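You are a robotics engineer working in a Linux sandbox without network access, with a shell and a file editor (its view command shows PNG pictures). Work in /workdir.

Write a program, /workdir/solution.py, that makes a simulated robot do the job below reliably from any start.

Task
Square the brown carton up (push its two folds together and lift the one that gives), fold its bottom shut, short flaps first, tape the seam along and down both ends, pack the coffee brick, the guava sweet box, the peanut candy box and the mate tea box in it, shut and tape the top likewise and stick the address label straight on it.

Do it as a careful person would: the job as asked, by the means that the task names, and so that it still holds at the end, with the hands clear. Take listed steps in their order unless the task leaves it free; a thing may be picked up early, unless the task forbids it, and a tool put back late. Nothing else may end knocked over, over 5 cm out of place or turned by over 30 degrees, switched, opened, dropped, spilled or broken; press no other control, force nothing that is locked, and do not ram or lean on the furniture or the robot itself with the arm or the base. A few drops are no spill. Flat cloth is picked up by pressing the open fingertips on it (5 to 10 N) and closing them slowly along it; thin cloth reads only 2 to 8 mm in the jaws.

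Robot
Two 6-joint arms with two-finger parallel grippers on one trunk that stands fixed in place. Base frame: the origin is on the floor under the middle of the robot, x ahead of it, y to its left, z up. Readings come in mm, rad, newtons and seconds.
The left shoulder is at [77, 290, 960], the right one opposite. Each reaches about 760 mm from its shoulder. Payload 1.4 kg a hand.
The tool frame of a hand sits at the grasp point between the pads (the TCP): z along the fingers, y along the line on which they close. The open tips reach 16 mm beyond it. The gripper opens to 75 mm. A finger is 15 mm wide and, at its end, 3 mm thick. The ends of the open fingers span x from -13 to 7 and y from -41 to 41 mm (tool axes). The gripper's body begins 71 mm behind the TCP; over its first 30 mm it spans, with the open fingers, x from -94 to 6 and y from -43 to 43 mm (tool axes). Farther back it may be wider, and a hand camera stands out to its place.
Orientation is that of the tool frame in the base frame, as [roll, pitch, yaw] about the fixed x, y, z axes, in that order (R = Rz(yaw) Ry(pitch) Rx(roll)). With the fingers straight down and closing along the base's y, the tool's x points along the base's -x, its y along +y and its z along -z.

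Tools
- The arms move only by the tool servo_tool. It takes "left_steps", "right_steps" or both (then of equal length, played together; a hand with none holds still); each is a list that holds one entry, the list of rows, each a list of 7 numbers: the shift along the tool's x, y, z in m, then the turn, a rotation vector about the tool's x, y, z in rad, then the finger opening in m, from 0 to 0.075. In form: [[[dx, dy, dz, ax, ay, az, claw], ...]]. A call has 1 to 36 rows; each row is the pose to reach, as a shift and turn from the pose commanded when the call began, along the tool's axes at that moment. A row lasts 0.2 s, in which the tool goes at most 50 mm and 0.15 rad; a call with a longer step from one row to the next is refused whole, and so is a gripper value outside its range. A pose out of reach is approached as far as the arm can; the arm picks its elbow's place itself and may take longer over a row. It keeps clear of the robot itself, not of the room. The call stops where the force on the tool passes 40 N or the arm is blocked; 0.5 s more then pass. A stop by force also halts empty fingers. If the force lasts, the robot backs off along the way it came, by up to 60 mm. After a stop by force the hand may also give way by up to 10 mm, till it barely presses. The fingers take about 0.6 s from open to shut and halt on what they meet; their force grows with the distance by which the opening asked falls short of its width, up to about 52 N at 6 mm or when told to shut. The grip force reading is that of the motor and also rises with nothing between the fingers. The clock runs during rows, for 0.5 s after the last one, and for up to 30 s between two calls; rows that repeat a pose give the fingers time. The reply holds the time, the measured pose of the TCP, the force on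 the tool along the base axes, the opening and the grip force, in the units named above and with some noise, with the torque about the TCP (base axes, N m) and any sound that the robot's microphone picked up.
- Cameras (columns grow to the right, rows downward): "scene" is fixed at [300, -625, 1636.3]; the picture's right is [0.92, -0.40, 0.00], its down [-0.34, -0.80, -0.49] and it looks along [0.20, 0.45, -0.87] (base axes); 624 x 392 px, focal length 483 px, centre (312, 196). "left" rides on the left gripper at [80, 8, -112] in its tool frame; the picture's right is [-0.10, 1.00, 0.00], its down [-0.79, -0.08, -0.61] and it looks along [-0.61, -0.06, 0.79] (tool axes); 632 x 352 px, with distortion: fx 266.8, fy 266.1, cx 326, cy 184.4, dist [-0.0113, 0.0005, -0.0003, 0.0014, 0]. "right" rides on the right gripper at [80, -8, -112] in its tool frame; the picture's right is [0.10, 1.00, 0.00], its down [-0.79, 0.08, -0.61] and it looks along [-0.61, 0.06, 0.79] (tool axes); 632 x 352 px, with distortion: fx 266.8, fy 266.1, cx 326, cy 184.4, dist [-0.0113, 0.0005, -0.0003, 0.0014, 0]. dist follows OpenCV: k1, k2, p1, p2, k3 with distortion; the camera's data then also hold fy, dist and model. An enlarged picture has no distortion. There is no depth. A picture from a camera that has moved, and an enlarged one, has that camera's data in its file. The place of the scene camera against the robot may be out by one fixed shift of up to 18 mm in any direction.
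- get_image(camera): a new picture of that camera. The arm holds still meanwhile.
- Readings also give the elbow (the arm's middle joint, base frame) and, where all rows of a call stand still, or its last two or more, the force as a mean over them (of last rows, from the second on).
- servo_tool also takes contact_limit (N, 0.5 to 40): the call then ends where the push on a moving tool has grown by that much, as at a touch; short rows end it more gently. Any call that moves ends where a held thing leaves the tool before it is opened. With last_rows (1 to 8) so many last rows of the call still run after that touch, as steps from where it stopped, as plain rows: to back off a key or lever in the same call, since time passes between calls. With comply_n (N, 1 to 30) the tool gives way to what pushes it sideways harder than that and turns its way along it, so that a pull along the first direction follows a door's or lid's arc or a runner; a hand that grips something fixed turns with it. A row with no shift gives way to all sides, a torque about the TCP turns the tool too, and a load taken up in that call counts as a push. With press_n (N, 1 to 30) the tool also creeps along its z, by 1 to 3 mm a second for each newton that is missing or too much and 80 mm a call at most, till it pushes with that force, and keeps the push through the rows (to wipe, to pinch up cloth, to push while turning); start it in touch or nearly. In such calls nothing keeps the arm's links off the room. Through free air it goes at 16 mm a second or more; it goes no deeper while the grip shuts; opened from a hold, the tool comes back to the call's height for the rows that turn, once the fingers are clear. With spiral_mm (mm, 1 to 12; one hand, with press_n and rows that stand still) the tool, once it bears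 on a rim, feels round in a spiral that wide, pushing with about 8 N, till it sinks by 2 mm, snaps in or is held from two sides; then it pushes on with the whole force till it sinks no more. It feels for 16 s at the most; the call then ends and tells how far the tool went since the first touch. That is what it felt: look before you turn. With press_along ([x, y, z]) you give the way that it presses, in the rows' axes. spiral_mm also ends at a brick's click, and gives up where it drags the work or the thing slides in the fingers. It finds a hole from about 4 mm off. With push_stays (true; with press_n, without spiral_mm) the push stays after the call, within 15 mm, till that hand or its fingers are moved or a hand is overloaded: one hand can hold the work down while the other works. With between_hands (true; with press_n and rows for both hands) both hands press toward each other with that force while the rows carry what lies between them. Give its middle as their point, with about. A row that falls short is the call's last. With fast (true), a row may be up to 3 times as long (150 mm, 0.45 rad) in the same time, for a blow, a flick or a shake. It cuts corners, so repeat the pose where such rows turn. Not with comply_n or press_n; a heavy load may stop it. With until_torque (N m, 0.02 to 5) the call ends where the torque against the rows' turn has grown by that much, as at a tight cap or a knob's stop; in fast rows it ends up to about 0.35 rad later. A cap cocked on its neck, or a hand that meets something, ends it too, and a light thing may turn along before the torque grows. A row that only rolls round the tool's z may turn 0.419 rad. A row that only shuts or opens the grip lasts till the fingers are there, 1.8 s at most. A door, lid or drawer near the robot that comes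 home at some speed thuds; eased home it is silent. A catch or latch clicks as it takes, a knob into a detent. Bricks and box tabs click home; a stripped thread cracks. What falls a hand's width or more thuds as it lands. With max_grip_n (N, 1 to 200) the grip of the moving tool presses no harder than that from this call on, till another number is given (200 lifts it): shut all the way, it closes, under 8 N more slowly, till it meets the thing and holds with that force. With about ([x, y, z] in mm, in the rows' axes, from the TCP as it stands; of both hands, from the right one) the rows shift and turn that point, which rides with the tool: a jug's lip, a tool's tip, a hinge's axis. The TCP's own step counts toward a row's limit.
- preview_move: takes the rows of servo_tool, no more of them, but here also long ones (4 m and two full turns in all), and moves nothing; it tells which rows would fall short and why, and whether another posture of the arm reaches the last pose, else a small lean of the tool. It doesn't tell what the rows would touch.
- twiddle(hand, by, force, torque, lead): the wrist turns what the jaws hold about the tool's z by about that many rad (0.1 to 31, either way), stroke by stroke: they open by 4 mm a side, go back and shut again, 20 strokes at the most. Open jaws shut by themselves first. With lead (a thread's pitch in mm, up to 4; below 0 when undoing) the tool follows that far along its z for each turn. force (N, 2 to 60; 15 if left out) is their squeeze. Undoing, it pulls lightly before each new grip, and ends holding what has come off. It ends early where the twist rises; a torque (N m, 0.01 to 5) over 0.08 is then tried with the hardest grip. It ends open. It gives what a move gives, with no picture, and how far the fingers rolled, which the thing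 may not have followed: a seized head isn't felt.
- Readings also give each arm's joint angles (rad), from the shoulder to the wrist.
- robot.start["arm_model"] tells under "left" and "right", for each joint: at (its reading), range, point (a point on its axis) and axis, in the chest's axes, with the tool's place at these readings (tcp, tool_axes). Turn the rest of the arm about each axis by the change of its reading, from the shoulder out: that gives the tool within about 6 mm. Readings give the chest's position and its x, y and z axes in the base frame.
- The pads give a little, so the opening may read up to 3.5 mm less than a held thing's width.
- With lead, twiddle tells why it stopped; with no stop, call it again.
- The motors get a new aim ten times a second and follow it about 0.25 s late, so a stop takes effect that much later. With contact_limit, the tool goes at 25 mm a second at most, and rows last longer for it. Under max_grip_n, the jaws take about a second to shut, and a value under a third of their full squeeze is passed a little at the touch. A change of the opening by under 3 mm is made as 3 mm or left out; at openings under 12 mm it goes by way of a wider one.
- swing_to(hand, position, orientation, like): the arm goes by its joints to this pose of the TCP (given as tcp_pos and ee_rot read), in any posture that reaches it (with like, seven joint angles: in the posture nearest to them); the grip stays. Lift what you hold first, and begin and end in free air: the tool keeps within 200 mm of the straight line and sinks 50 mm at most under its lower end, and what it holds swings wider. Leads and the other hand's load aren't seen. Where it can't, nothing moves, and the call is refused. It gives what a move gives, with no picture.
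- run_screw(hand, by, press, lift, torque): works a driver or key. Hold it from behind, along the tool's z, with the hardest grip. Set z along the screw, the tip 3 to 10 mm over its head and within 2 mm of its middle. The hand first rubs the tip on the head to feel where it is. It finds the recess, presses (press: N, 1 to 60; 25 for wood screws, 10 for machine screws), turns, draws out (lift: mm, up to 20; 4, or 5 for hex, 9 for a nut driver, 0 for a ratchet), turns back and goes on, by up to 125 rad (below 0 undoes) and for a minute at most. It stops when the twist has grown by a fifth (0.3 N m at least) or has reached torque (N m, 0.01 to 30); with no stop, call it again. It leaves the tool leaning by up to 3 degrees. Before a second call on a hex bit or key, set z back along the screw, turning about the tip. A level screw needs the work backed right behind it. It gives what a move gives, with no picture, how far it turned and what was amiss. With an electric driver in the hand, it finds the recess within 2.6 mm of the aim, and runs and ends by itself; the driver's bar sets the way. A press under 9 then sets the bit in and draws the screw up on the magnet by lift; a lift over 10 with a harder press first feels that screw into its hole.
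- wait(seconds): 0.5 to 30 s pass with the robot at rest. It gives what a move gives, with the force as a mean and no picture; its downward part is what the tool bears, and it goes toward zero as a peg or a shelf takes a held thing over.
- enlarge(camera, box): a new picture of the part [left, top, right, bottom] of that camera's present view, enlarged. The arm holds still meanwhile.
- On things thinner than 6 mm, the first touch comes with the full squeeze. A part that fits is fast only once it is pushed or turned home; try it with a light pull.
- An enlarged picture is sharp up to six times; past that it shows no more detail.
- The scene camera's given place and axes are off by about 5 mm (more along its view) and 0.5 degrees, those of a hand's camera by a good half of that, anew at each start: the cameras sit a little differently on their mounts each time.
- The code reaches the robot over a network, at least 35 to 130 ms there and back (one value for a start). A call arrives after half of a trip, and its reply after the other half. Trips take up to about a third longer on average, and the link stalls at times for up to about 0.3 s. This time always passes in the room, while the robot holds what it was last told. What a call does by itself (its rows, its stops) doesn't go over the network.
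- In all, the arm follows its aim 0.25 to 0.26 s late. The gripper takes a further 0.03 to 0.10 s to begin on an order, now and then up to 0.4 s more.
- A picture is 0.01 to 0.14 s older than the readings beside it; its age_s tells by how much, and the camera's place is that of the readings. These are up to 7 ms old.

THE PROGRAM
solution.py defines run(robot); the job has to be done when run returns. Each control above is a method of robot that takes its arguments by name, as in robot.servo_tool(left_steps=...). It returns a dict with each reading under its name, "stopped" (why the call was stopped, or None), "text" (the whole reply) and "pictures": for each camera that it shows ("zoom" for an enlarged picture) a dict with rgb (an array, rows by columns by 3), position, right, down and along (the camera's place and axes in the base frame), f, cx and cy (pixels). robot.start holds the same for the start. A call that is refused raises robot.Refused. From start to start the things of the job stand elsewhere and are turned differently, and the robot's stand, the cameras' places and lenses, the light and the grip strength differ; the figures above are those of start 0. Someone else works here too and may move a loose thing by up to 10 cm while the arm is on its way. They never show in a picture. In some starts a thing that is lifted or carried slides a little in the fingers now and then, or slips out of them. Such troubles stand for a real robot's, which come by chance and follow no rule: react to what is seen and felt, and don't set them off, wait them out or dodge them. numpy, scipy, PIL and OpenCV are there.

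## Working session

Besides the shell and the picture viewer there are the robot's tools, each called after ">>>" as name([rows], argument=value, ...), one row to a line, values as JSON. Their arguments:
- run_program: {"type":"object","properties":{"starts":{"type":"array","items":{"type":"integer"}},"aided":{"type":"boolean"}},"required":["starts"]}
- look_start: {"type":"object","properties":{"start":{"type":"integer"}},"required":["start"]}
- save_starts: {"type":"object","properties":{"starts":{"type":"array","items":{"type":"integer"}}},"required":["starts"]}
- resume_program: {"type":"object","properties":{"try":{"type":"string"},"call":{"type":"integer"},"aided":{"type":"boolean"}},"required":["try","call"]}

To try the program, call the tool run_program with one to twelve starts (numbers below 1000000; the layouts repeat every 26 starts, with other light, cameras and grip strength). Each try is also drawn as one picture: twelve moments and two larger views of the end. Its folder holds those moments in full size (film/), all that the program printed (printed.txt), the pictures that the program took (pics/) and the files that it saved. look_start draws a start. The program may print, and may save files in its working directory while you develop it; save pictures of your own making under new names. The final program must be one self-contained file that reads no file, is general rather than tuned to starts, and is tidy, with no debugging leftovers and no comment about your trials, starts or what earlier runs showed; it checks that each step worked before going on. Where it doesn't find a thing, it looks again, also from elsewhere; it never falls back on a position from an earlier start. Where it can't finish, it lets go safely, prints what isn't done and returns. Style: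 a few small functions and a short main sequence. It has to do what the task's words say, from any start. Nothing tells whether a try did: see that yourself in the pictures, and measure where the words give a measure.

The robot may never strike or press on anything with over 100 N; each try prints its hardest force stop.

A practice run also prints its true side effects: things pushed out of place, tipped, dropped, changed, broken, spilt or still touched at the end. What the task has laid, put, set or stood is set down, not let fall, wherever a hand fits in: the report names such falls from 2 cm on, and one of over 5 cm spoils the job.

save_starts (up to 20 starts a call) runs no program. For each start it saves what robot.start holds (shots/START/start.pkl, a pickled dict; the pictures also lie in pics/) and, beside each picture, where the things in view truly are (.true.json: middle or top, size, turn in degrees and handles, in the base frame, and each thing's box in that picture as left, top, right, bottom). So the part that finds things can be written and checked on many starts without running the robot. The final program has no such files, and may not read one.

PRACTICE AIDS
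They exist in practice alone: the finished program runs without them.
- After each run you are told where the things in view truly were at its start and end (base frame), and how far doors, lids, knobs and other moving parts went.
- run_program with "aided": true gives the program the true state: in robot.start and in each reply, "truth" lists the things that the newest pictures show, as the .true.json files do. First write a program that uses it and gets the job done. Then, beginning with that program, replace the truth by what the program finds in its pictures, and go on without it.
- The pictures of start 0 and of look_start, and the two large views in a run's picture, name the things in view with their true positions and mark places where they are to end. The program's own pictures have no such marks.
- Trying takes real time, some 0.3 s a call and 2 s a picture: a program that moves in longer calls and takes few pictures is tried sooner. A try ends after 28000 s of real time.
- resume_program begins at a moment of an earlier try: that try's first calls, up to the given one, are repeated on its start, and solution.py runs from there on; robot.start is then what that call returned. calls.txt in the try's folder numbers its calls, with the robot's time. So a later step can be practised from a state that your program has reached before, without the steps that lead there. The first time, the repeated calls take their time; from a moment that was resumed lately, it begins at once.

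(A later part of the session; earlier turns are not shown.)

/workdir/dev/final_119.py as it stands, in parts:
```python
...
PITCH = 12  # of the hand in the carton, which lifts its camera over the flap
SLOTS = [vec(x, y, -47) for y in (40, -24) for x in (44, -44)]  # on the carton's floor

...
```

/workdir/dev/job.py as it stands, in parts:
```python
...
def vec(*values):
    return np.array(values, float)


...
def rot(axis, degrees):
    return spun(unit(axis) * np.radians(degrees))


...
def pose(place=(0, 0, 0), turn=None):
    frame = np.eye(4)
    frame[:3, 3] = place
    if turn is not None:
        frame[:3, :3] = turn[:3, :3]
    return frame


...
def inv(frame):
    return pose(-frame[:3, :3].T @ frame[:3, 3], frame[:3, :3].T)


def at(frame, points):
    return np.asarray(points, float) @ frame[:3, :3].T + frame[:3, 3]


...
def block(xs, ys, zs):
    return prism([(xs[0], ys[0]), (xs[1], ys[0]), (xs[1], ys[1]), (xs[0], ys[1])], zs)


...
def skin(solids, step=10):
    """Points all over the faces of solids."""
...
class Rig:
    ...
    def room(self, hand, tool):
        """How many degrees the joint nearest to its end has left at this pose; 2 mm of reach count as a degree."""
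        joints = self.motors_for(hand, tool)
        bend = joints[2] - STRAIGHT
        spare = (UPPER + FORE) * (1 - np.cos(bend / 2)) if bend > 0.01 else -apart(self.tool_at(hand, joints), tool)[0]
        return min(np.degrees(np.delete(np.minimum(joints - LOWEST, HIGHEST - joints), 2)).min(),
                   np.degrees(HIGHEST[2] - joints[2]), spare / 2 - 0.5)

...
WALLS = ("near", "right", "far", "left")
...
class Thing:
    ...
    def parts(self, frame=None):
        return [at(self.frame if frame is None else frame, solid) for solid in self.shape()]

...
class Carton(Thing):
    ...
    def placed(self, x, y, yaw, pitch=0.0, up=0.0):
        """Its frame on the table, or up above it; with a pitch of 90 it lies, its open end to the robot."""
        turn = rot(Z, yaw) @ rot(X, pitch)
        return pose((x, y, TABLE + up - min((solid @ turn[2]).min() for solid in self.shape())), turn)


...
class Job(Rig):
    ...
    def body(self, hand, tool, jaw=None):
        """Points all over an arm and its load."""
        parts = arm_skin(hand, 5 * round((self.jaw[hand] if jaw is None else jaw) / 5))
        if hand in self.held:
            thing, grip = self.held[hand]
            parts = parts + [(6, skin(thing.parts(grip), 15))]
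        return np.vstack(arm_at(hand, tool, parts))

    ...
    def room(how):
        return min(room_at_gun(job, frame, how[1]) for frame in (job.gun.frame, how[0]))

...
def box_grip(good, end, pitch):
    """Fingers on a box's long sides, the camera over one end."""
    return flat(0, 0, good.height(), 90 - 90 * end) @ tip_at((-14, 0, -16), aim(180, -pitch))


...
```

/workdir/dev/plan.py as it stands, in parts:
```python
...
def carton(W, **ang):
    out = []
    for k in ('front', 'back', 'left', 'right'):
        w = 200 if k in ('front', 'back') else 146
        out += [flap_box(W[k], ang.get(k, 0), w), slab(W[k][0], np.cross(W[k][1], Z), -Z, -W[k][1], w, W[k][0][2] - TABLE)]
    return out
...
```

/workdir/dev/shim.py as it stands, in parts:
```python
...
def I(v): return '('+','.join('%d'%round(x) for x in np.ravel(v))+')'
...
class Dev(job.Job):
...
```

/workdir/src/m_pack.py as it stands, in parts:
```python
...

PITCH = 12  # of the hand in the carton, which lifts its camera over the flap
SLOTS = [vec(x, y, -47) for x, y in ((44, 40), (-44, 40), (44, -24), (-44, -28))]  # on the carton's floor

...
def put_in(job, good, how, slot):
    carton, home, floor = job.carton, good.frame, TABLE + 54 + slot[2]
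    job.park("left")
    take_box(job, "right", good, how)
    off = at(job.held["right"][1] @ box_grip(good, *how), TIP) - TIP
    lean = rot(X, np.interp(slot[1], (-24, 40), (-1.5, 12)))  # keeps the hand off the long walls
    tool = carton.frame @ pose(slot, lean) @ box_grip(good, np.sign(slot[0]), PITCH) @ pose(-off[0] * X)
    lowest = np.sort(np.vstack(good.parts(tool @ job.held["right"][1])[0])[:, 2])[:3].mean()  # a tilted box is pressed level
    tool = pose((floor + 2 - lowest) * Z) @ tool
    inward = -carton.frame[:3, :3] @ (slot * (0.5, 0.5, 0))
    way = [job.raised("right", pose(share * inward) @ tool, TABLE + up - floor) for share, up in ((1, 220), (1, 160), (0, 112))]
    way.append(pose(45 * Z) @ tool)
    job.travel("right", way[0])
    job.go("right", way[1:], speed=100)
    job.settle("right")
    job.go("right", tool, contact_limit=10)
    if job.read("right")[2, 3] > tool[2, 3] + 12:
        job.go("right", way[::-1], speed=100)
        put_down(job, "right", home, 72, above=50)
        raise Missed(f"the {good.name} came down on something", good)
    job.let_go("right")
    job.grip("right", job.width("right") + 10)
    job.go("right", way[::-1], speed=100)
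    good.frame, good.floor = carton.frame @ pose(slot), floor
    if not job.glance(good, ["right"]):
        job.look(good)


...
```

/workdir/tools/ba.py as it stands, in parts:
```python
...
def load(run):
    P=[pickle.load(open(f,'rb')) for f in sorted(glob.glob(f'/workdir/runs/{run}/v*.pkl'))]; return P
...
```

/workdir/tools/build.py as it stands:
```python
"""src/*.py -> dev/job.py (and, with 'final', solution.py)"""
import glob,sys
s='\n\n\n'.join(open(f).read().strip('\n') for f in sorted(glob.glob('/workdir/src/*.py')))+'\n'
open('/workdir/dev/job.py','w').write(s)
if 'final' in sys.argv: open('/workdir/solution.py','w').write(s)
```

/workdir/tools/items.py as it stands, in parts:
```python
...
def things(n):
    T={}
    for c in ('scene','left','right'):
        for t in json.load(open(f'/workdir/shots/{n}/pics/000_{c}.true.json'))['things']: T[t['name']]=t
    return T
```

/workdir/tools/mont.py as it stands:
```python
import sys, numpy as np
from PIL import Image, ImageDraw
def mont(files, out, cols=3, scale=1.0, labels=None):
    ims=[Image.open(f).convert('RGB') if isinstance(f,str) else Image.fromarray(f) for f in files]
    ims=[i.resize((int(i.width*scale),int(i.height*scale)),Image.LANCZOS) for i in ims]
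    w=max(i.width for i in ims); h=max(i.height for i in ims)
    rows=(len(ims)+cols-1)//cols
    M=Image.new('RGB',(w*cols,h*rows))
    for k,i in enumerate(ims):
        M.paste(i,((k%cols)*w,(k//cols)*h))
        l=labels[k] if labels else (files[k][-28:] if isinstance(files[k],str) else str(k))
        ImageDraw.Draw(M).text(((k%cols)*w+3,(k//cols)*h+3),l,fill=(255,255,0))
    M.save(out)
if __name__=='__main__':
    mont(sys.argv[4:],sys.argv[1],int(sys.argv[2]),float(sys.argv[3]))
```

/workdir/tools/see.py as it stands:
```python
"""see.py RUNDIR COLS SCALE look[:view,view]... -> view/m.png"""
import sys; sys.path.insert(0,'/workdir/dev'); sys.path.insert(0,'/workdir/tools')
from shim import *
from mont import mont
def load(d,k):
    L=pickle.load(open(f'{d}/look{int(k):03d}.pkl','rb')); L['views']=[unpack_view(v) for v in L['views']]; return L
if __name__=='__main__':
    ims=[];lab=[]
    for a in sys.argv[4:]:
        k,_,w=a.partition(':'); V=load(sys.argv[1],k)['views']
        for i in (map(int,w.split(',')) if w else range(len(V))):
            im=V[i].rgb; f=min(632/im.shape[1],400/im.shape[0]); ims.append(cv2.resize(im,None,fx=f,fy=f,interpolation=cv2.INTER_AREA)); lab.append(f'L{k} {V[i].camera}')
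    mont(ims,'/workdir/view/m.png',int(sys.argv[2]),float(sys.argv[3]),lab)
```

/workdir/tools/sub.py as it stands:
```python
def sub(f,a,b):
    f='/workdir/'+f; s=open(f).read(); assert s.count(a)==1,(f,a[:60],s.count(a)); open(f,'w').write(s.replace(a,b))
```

```bash
cd /workdir && awk '$1>=417 && $1<=423' runs/121_start98/trace.txt | cut -c1-200; awk '$1>=362 && $1<=367' runs/121_start99/trace.txt | cut -c1-200;  awk '$1>=415 && $1<=420' runs/121_start103/trace.txt | cut -c1-200; awk '$1>=359 && $1<=362' runs/121_start102/trace.txt | cut -c1-200; echo; awk '$1>=511 && $1<=660' runs/121_start100/trace.txt | grep -E "draw_tape|hold_" | cut -c1-200 | sed 's/draw_tape://; s/ w2[0-9] / /'; python3 tools/see.py runs/121_start100 4 0.65 43:0,1 46:0,2 50:0,2 54:0,1
```

```text
417 t924 <genexpr>:1099 |r (337,39,1007) e(0,1,0) F(2,2,2) w49   *mate (335,22,985) y-87 t0
418 t928 <genexpr>:1099 |r (329,-340,1050) e(-1,0,0) F(0,0,0) w49   *mate (313,-341,1022) y-179 t0
419 t931 put_in:1972 |r (406,-204,981) e(-3,2,1) F(-2,0,-2) w49   *mate (405,-189,968) y94 t0
420 t934 put_in:1973 |r (395,-182,812) e(1,3,0) F(-1,0,1) w49   *carton (425,-211,792) y-87 t0 n-2 r0 f-1 l-1 c92 *mate (396,-167,798) y94 t0
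421 t936 put_in:1975 |r (395,-183,782) e(2,1,16) F(0,0,-2) w49   *mate (397,-168,768) y94 t0
423 t940 put_in:1977 |r (410,-202,981) e(1,3,1) F(0,-1,-2) w49   *mate (408,-186,967) y95 t0
362 t808 <genexpr>:1099 |r (371,70,1002) e(1,-2,1) F(1,3,-2) w50   *guava (371,61,972) y-81 t0
363 t814 put_in:1972 |r (438,-208,975) e(1,0,-1) F(2,0,-1) w50   *guava (438,-196,951) y87 t0
364 t816 put_in:1973 |r (454,-186,806) e(-2,-1,-2) F(0,0,1) w50   *guava (457,-177,782) y86 t0
365 t818 put_in:1975 |r (458,-180,793) e(2,5,30) F(1,0,-2) w50   *guava (461,-171,767) y85 t0
367 t822 put_in:1977 |r (437,-208,977) e(0,0,1) F(0,0,-3) w50   *guava (437,-199,951) y86 t0
415 t922 <genexpr>:1099 |r (331,-338,1050) e(1,2,0) F(1,0,0) w50   *mate (315,-337,1022) y-179 t0
416 t926 put_in:1972 |r (415,-206,983) e(-1,1,2) F(-2,0,-2) w50   *mate (415,-191,969) y93 t0
417 t928 put_in:1973 |r (401,-184,814) e(0,2,1) F(0,0,0) w50   *mate (402,-168,800) y92 t0
418 t930 put_in:1975 |r (402,-186,785) e(0,0,17) F(2,1,4) w50   *mate (402,-169,771) y92 t0
420 t934 put_in:1977 |r (416,-205,983) e(0,2,2) F(1,1,-2) w50   *mate (415,-187,968) y94 t0
359 t785 put_in:1974 |r (483,-180,807) e(3,-1,0) F(-2,0,-1) w50   *guava (484,-165,790) y93 t0
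360 t788 put_in:1975 |r (483,-176,771) e(4,4,8) F(2,0,2) w50   *guava (485,-162,753) y89 t0
362 t790 put_in:1981 |r (483,-176,770) e(0,0,0) F(0,-1,-1) w60   *carton (449,-211,792) y-87 t0 n1 r-0 f-11 l1 c90 *guava (488,-163,747) y90 t0

512 t1112 hold_shut:1722 |l (405,-233,927) e(3,1,-1) F(0,1,0) w74  
513 t1114 hold_shut:1724 |l (406,-235,893) e(4,-1,5) F(0,-1,4) w75   *carton (422,-260,792) y-51 t0 n44 r87 f41 l86 c90
514 t1115 hold_shut:1725 |l (409,-242,877) e(8,-7,14) F(-1,1,6) w55   *carton (421,-260,792) y-51 t0 n61 r88 f58 l88 c90
515 t1120 hold_shut:1726 |l (393,-232,832) e(35,-63,64) F(0,-1,23) w55   *carton (421,-260,792) y-51 t0 n90 r90 f90 l90 c90
516 t1121 hold_shut:1728 |r (353,-386,929) e(-4,0,-3) F(0,1,1) w75  
527 t1140 1792 |r (557,-414,975) e(-3,1,0) F(2,-2,-3) roller (-130,-1,-52)   *tape (556,-422,740) y35 t0
528 t1141 1792 |r (559,-414,975) e(-1,1,0) F(-1,1,-4) roller (-133,-3,-53)   *tape (558,-423,740) y31 t0
529 t1144 1793 |r (544,-393,973) e(16,-17,0) F(4,-6,-5) roller (-107,-2,-54)   *tape (546,-405,740) y28 t0
530 t1145 1793 |r (542,-391,974) e(20,-23,0) F(6,-7,-5) roller (-105,-2,-54)  
531 t1146 1793 |r (541,-389,974) e(25,-29,-1) F(6,-6,-6) roller (-101,-1,-53)   *tape (544,-402,740) y23 t0
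532 t1147 1793 |r (543,-386,993) e(19,-20,1) F(2,-4,-6) roller (-103,-6,-35)  
533 t1148 1793 |r (541,-389,990) e(20,-24,-1) F(3,-3,-6) roller (-102,-1,-37)  
534 t1150 1793 |r (539,-386,990) e(25,-29,-1) F(7,-9,-4) roller (-99,-1,-37)   *tape (543,-401,740) y19 t0
535 t1151 1793 |r (543,-387,1012) e(18,-21,2) F(3,-3,-6) roller (-103,-5,-16)  
536 t1152 1793 |r (542,-389,1009) e(20,-25,0) F(2,-3,-4) roller (-101,-1,-18)   *tape (544,-402,740) y23 t0
537 t1153 1793 |r (540,-387,1006) e(24,-31,-3) F(7,-8,-5) roller (-98,-1,-21)  
538 t1155 1793 |r (545,-387,1019) e(19,-22,1) F(2,-3,-6) roller (-103,-7,-8)  
539 t1156 1793 |r (542,-390,1017) e(21,-26,1) F(4,-4,-3) roller (-101,-1,-9)  
540 t1157 1793 |r (540,-386,1012) e(24,-30,-3) F(6,-9,-4) roller (-98,-1,-14)  
541 t1160 1793 |r (543,-386,970) e(18,-21,3) F(1,-4,-2) roller (-102,-6,-58)  
542 t1161 1793 |r (540,-388,966) e(20,-25,1) F(4,-4,-4) roller (-100,-1,-61)  
543 t1162 1793 |r (540,-386,963) e(24,-31,-2) F(5,-7,-2) roller (-97,-1,-64)   *tape (544,-400,740) y19 t0
544 t1166 1795 |r (504,-338,1065) e(2,0,1) F(2,-2,-4) roller (-90,-5,26)   *tape (509,-356,740) y-10 t0
563 t1208 hold_shut:1722 |l (401,-233,926) e(1,2,-2) F(0,0,1) w75  
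564 t1210 hold_shut:1724 |l (399,-232,886) e(0,3,-2) F(0,1,0) w75  
565 t1212 hold_shut:1725 |l (405,-240,873) e(5,-5,10) F(0,1,4) w55   *carton (421,-260,792) y-51 t0 n64 r88 f64 l88 c90
566 t1216 hold_shut:1726 |l (392,-233,831) e(35,-63,63) F(0,0,22) w55   *carton (421,-260,792) y-51 t0 n90 r90 f90 l90 c90
567 t1218 hold_shut:1728 |r (358,-389,933) e(1,-1,-1) F(0,1,0) w75  
578 t1236 1792 |r (560,-408,973) e(-1,0,0) F(2,-2,-4) roller (-131,-2,-52)   *tape (550,-427,740) y70 t0
579 t1237 1792 |r (561,-408,973) e(0,0,0) F(2,-2,-4) roller (-135,-3,-54)   *tape (551,-427,740) y66 t0
580 t1240 1793 |r (544,-387,975) e(14,-17,3) F(6,-7,-3) roller (-111,-2,-53) r  *tape (537,-409,740) y27 t0
581 t1241 1793 |r (546,-387,992) e(17,-17,4) F(3,-5,-7) roller (-111,-4,-36)   *tape (538,-409,740) y16 t0
582 t1242 1793 |r (545,-387,990) e(20,-21,2) F(4,-6,-4) roller (-110,-3,-37)   *tape (538,-409,740) y27 t0
583 t1244 1793 |r (544,-386,989) e(25,-27,1) F(8,-7,-4) roller (-108,-2,-38)   *tape (537,-409,740) y12 t0
584 t1245 1793 |r (545,-385,1011) e(17,-18,3) F(3,-4,-6) roller (-110,-4,-17) r  *tape (537,-407,740) y1 t0
585 t1246 1793 |r (544,-387,1014) e(15,-18,-1) F(2,-2,-5) roller (-109,-1,-13)  
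586 t1248 1793 |r (523,-362,1018) e(-2,1,3) F(0,-1,-4) roller (-36,3,14) r  *tape (507,-374,740) y113 t0
587 t1251 1795 |r (508,-340,1064) e(-1,2,1) F(2,-2,-4) roller (-88,-4,26) r  *tape (502,-368,740) y-55 t0
604 t1292 hold_shut:1722 |l (403,-235,925) e(3,2,-3) F(1,-2,0) w75  
605 t1293 hold_shut:1723 |l (403,-237,928) e(2,-1,0) F(0,0,-2) w75  
606 t1295 hold_shut:1724 |l (401,-235,889) e(1,1,1) F(0,-1,0) w75  
607 t1296 hold_shut:1725 |l (402,-235,864) e(1,1,1) F(0,0,0) w55  
608 t1301 hold_shut:1726 |l (393,-235,834) e(35,-64,67) F(0,0,22) w55  
609 t1302 hold_shut:1728 |r (358,-391,933) e(1,-2,0) F(-1,1,1) w75  
620 t1320 1792 |r (556,-408,972) e(-1,0,2) F(4,-3,-4) roller (-131,-2,-50)   *tape (548,-426,740) y80 t0
621 t1321 1792 |r (557,-408,970) e(0,0,0) F(2,-2,-5) roller (-135,-4,-54)   *tape (550,-426,740) y53 t0
622 t1324 1793 |r (540,-388,971) e(15,-17,2) F(4,-6,-4) roller (-111,-2,-54) r  *tape (536,-408,740) y21 t0
623 t1326 1793 |r (542,-387,989) e(17,-17,2) F(4,-4,-6) roller (-112,-5,-37) r  *tape (538,-407,740) y12 t0
624 t1327 1793 |r (542,-389,1008) e(17,-17,3) F(5,-4,-5) roller (-112,-3,-17) r  *tape (537,-409,740) y16 t0
625 t1331 1795 |r (506,-342,1060) e(0,1,-1) F(2,-2,-4) roller (-89,-4,24)   *tape (502,-367,740) y-51 t0
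626 t1333 1797 |r (506,-345,1037) e(4,1,9) F(0,0,4) roller (-94,0,1) r  *tape (502,-369,740) y-55 t0
627 t1335 1797 |r (496,-327,1038) e(8,-2,18) F(2,-2,3) roller (-81,-7,1) r  *tape (494,-353,740) y-54 t0
628 t1337 1797 |r (479,-307,1039) e(9,-1,18) F(1,-2,3) roller (-57,-7,1) r  *tape (478,-333,740) y-50 t0
629 t1339 1797 |r (463,-290,1039) e(10,-2,19) F(2,-1,2) roller (-33,-5,2) r  *tape (462,-316,740) y-52 t0
630 t1341 hold_aside:1736 |l (380,-217,858) e(-1,2,-1) F(2,-3,0) w55 roller (-32,-5,2)  
631 t1344 hold_aside:1737 |l (451,-215,876) e(0,0,1) F(-3,3,1) w0 roller (-32,-5,2)  
632 t1347 hold_aside:1738 |l (443,-207,833) e(-3,-22,63) F(-2,8,24) w0 roller (-32,-4,2)  
633 t1349 1799 |r (442,-266,1039) e(5,0,13) F(1,-2,3) roller (-5,2,2) r  *tape (441,-293,740) y-58 t0
634 t1351 1799 |r (431,-242,1041) e(11,-1,23) F(0,0,4) roller (6,-7,2) r  *tape (432,-271,740) y-54 t0
635 t1353 1799 |r (407,-215,1041) e(13,-1,27) F(1,-2,3) roller (28,-6,2) r  *tape (409,-245,740) y-56 t0
636 t1356 1799 |r (381,-185,1039) e(14,1,31) F(1,-1,4) roller (52,-5,2) rr  *tape (386,-218,740) y-57 t0
637 t1358 1799 |r (355,-152,1034) e(14,3,33) F(2,0,4) roller (67,-2,3) r  *tape (363,-190,740) y-58 t0
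638 t1361 1799 |r (331,-119,1028) e(12,2,29) F(1,0,4) roller (89,-5,4) r  *tape (340,-159,740) y-59 t0
639 t1365 1800 |r (267,-35,960) e(2,-2,0) F(1,-1,-3) roller (129,-4,-20)   *tape (281,-81,740) y-61 t0
640 t1367 1801 |r (279,-54,962) e(-3,10,3) F(-8,6,-1) roller (104,0,-15) r  *tape (287,-98,740) y-62 t0
641 t1369 1802 |r (266,-35,945) e(1,-3,0) F(0,-1,-2) roller (131,-3,-36)   *tape (278,-81,740) y-62 t0
642 t1371 1803 |r (277,-55,944) e(-4,9,1) F(-7,5,-2) roller (104,3,-33) r  *tape (285,-99,740) y-62 t0
643 t1373 1803 |r (284,-53,931) e(-5,16,4) F(-6,4,0) roller (106,-9,-51) r  *tape (297,-96,740) y-60 t0
644 t1376 1804 |r (281,-51,1068) e(2,1,5) F(0,1,-5) roller (152,-9,53) s  *tape (288,-91,740) y-61 t0
```

View /workdir/view/m.png

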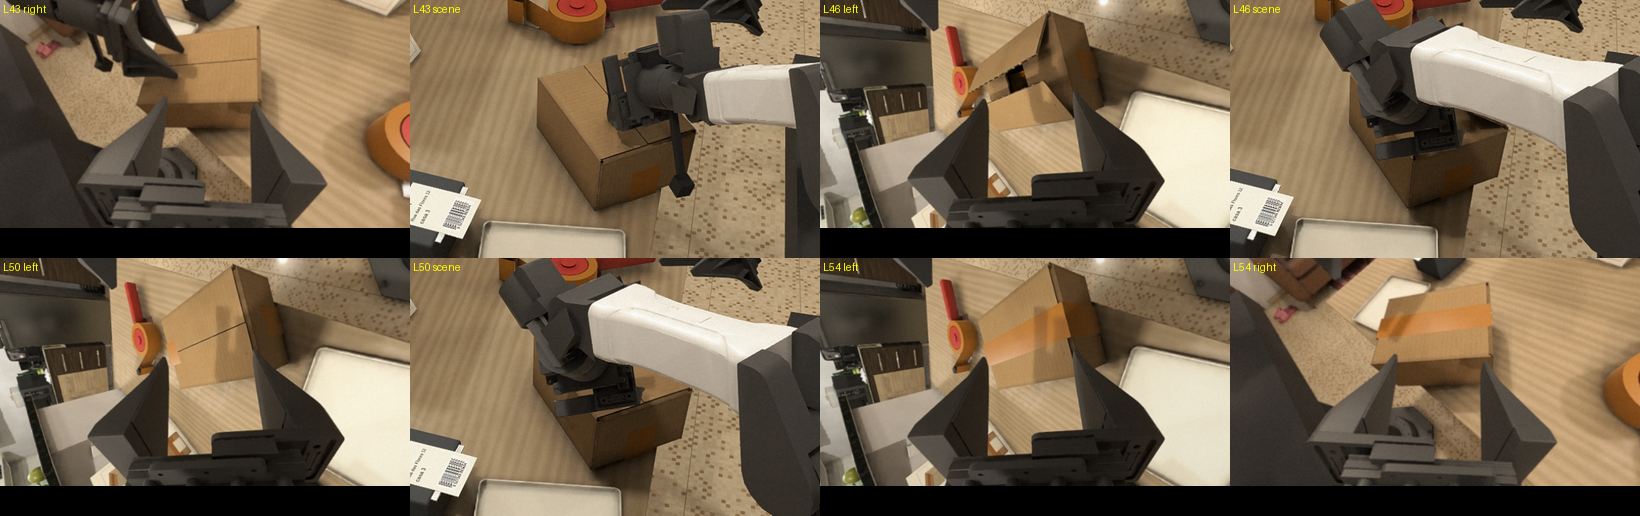

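```bash
cd /workdir && cat > /tmp/t.py <<'E'
import sys; sys.path.insert(0,'/workdir/tools')
from vis import *
import shim
g=Dev.__new__(Dev); g.__dict__.update(pickle.load(open('/workdir/runs/120_start89/ck_4.pkl','rb'))); G[0]=g
c=g.carton; good=g.things['mate tea box']
c.frame=c.placed(425,-216,-88); P=c.parts(); T=[cKDTree(skin(P[3*k:3*k+2],3)) for k in range(4)]
for x,y,l in ((44,40,12),(-44,40,12),(44,-24,-1.5),(-44,-26,-1.5)):
    for p in (9,12,15,18):
        tool=c.frame@pose((x,y,-47),rot(X,l))@box_grip(good,np.sign(x),p)
        B=g.body('right',tool,60); cam=at(inv(c.frame)@tool,np.vstack(block((66,92),(-22,6),(-128,-102))))
        Bc=at(inv(c.frame),B); low=Bc[Bc[:,2]<124]
        print(x,y,p,'room %.0f'%g.room('right',tool),dict(zip(WALLS,[int(t.query(B)[0].min()) for t in T])),'cam x',I([cam[:,0].min(),cam[:,0].max()]),'z',I([cam[:,2].min()]),'span',I(low.min(0)[:2]),I(low.max(0)[:2]))
E
python3 /tmp/t.py; grep -h "leant" runs/12[01]_*/log.txt runs/108_*/log.txt | awk '{print $3,$5,$6,$(NF-1)}' | sort | awk '{a[$1" "$2" "$3]=a[$1" "$2" "$3]" "$4} END{for(k in a) print k":"a[k]}'
```

```text
44 40 9 room 44 {'near': 30, 'right': 1, 'far': 2, 'left': 18} cam x (73,102) z (99) span (-81,-33) (102,72)
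44 40 12 room 46 {'near': 29, 'right': 4, 'far': 1, 'left': 8} cam x (65,95) z (102) span (-86,-32) (95,80)
44 40 15 room 47 {'near': 28, 'right': 11, 'far': 0, 'left': 1} cam x (56,88) z (103) span (-107,-32) (88,93)
44 40 18 room 49 {'near': 28, 'right': 18, 'far': 1, 'left': 1} cam x (48,81) z (105) span (-123,-32) (81,96)
-44 40 9 room 22 {'near': 35, 'right': 18, 'far': 2, 'left': 0} cam x (-102,-73) z (96) span (-102,-33) (81,72)
-44 40 12 room 23 {'near': 36, 'right': 13, 'far': 2, 'left': 4} cam x (-95,-65) z (98) span (-95,-32) (86,73)
-44 40 15 room 25 {'near': 37, 'right': 6, 'far': 1, 'left': 11} cam x (-88,-56) z (100) span (-88,-32) (93,74)
-44 40 18 room 26 {'near': 38, 'right': 1, 'far': 0, 'left': 18} cam x (-81,-48) z (102) span (-81,-32) (102,96)
44 -24 9 room 43 {'near': 2, 'right': 1, 'far': 2, 'left': 8} cam x (73,102) z (103) span (-86,-73) (102,70)
44 -24 12 room 41 {'near': 2, 'right': 4, 'far': 2, 'left': 0} cam x (65,95) z (106) span (-103,-73) (95,72)
44 -24 15 room 40 {'near': 2, 'right': 11, 'far': 1, 'left': 0} cam x (56,88) z (107) span (-117,-73) (88,74)
44 -24 18 room 39 {'near': 1, 'right': 18, 'far': 0, 'left': 0} cam x (48,81) z (109) span (-129,-73) (81,75)
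-44 -26 9 room 22 {'near': 0, 'right': 18, 'far': 5, 'left': 1} cam x (-102,-73) z (104) span (-102,-75) (81,70)
-44 -26 12 room 23 {'near': 0, 'right': 13, 'far': 4, 'left': 4} cam x (-95,-65) z (106) span (-95,-75) (86,70)
-44 -26 15 room 24 {'near': 0, 'right': 7, 'far': 5, 'left': 11} cam x (-88,-56) z (108) span (-88,-75) (91,69)
-44 -26 18 room 26 {'near': 0, 'right': 0, 'far': 6, 'left': 18} cam x (-81,-48) z (109) span (-81,-75) (101,69)
pack_next>put_in:1981 right forearm: 11 4 5
pack>put_in:1912 right forearm: 6 7 9
pack_next>put_in:1982 right forearm: 5 8
pack_next>put_in:1972 right forearm: 11 5 7 9
pack>put_in:1913 right forearm: 6 6 9
turn_over>tip_over:1665 right forearm: 40
pack_next>put_in:1978 right forearm: 13 6 8 9
pack_next>put_in:1979 right forearm: 4 7 8
pack>put_in:1906 right forearm: 4 7
fold_flaps>fold_long_flap:1577 right forearm: 13
pack_next>put_in:1975 right forearm: 7
fold_flaps>fold_long_flap:1596 right forearm: 4
```

```bash
cd /workdir && cat > /tmp/p.py <<'E'
import sys; sys.path.insert(0,'/workdir/tools')
from sub import sub
sub('src/m_pack.py','''SLOTS = [vec(x, y, -47) for x, y in ((44, 40), (-44, 40), (44, -24), (-44, -28))]''','''SLOTS = [vec(x, y, -47) for y in (40, -24) for x in (44, -44)]''')
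sub('src/m_pack.py','''PITCH = 12  # of the hand in the carton, which lifts its camera over the flap
''','')
sub('src/m_pack.py','''    tool = carton.frame @ pose(slot, lean) @ box_grip(good, np.sign(slot[0]), PITCH) @''','''    pitch = 12 if slot[0] > 0 else 14.5  # and its camera and its wrist between the short flaps
    tool = carton.frame @ pose(slot, lean) @ box_grip(good, np.sign(slot[0]), pitch) @''')
E
python3 /tmp/p.py && python3 tools/build.py; grep -n PITCH src/*.py; grep "tip_over.*leant" runs/1[02]*/log.txt | cut -c1-150; cat src/n_label.py; cat tools/chk.py
```

```text
runs/108_start67/log.txt:  # 337 turn_over>tip_over:1665 the right forearm leant on something, up to 40 N
# ---------------------------------------------------------------- the label

def label_place(carton):
    """On the near long flap, lengthwise and well inside its rim."""
    return carton.frame @ flat(0, -25, 54, 0)


def label_grip(job, away):
    """A pinch on the label's free end; the hand is swung aside as far as the carton asks."""
    carton, frames = cKDTree(skin(job.carton.parts())), [pose(share * away) @ job.label.frame for share in (0, 0.5, 1)]
    grips = [tip_at((-33, 0, 0), aim(0, 68, 90) @ rot(Y, -swung)) for swung in range(0, 41, 8)]
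    return best(grips, lambda grip: min(gap(job.body("left", frame @ grip, 36), carton) for frame in frames), 18)


def dab(job, place, x):
    tool = tip_at(at(place, (x, 0, 0)), aim(10))
    job.go("right", [pose(max(0, 15 - job.read("right")[2, 3] + tool[2, 3]) * Z) @ job.read("right"), pose(12 * Z) @ tool], speed=70)
    job.go("right", loaded("right", tool, -7 * Z), speed=30)


def stick_label(job):
    label, away = job.label, 27 * Z - 60 * job.label.frame[:3, 0]
    take(job, "left", label, label_grip(job, away), 36, (-5, 5), way_in=0.7 * away)
    job.shift("left", away, speed=40)
    job.look(job.carton, ["right"])
    place = label_place(job.carton)
    tool = job.carrying("left", pose(5 * Z) @ place)
    job.travel("left", pose(60 * Z) @ tool)
    job.go("left", pose(25 * Z) @ tool, speed=50)
    job.settle("left")
    job.go("left", tool, speed=40)
    job.travel("right", tip_at(at(place, (32, 0, 60)), aim(10)), 30)
    dab(job, place, 32)
    job.let_go("left")
    label.frame = place
    job.grip("left", 16)
    job.go("left", pose(5 * Z - 30 * place[:3, 0]) @ tool, speed=30)
    job.go("left", pose(30 * Z - 70 * place[:3, 0]) @ tool)
    job.park("left")
    for x in (10, -15, -38):
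        dab(job, place, x)
    job.shift("right", 70 * Z)
    job.look(job.carton, ["right"])


def label_carton(job):
    label, carton = job.label, job.carton
    persist(job, label, lambda: near_to(label.frame, label_place(carton), 50, 180), lambda: stick_label(job))
    if not near_to(label.frame, label_place(carton), 25, 10):
        raise Trouble("the label doesn't lie straight")
"""chk.py RUN [starts]: bottom tape (left cam, scene), contents, top (left cam), end (scene)"""
import sys,glob,os,re,json,cv2,numpy as np
from PIL import Image
sys.path.insert(0,'/workdir/tools'); from mont import mont
def rd(f): return np.array(Image.open(f).convert('RGB'))
def crop(f,c,r=150):
    im=rd(f); j=json.load(open(f[:-3]+'json')); j=j.get('camera',j) if isinstance(j.get('camera'),dict) else j
    h,w=im.shape[:2]
    if 'zoom' in f: u,v,R=w/2,h/2,min(w/1.25,h)/2*0.9
    else: u,v,R=326,105,105
    k=200/(2*R); return cv2.warpAffine(cv2.GaussianBlur(im,(0,0),max(.3,.4/k)),np.array([[k,0,125-k*u],[0,k,100-k*v]]),(250,200))
ims=[];lab=[]
for d in sorted(glob.glob(f'/workdir/runs/{sys.argv[1]}_*'),key=lambda d:int(d.split('start')[1])):
    s=d.split('start')[1]
    if sys.argv[2:] and s not in sys.argv[2:]: continue
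    P={int(os.path.basename(f).split('_')[0]):f for f in glob.glob(d+'/pics/*.png')}
    T=[n for n in sorted(P) if 'left' in P[n] and 'right' in P.get(n+1,'') and 'zoom' in P.get(n+2,'')]
    K=sorted(P); gaps=[(b-a,b) for a,b in zip(K,K[1:]) if b-a>38]   # tape passes
    after=[min(t for t in T if t>=b) for _,b in gaps if b<=T[-1]]
    split=max(range(len(after)-1),key=lambda i:after[i+1]-after[i]) if len(after)>1 else 0
    bot=after[split]; top=T[-1]
    fold=[t for t in T if bot<t<after[min(split+1,len(after)-1)]]
    # the last picture of the right hand before the top's flaps are folded
    def onto(n):
        j=json.load(open(P[n][:-3]+'json')); p,a,dn=(np.array(j[k]) for k in('position','along','down')); a=a-.25*dn; h=p+a*(800-p[2])/a[2]
        return np.hypot(h[0]-425,h[1]+225)<110 and p[2]>1000
    full=max(n for n in K if bot<n<fold[-2] and 'right' in P[n] and 'left' not in P.get(n-1,'') and onto(n))
    for n in (bot,bot+2,full,top,K[-1]): ims.append(crop(P[n],None)); lab.append(f'{s}:{n}')
    print(s,'passes',len(after),after)
mont(ims,'/workdir/view/m.png',5,1,lab)
```

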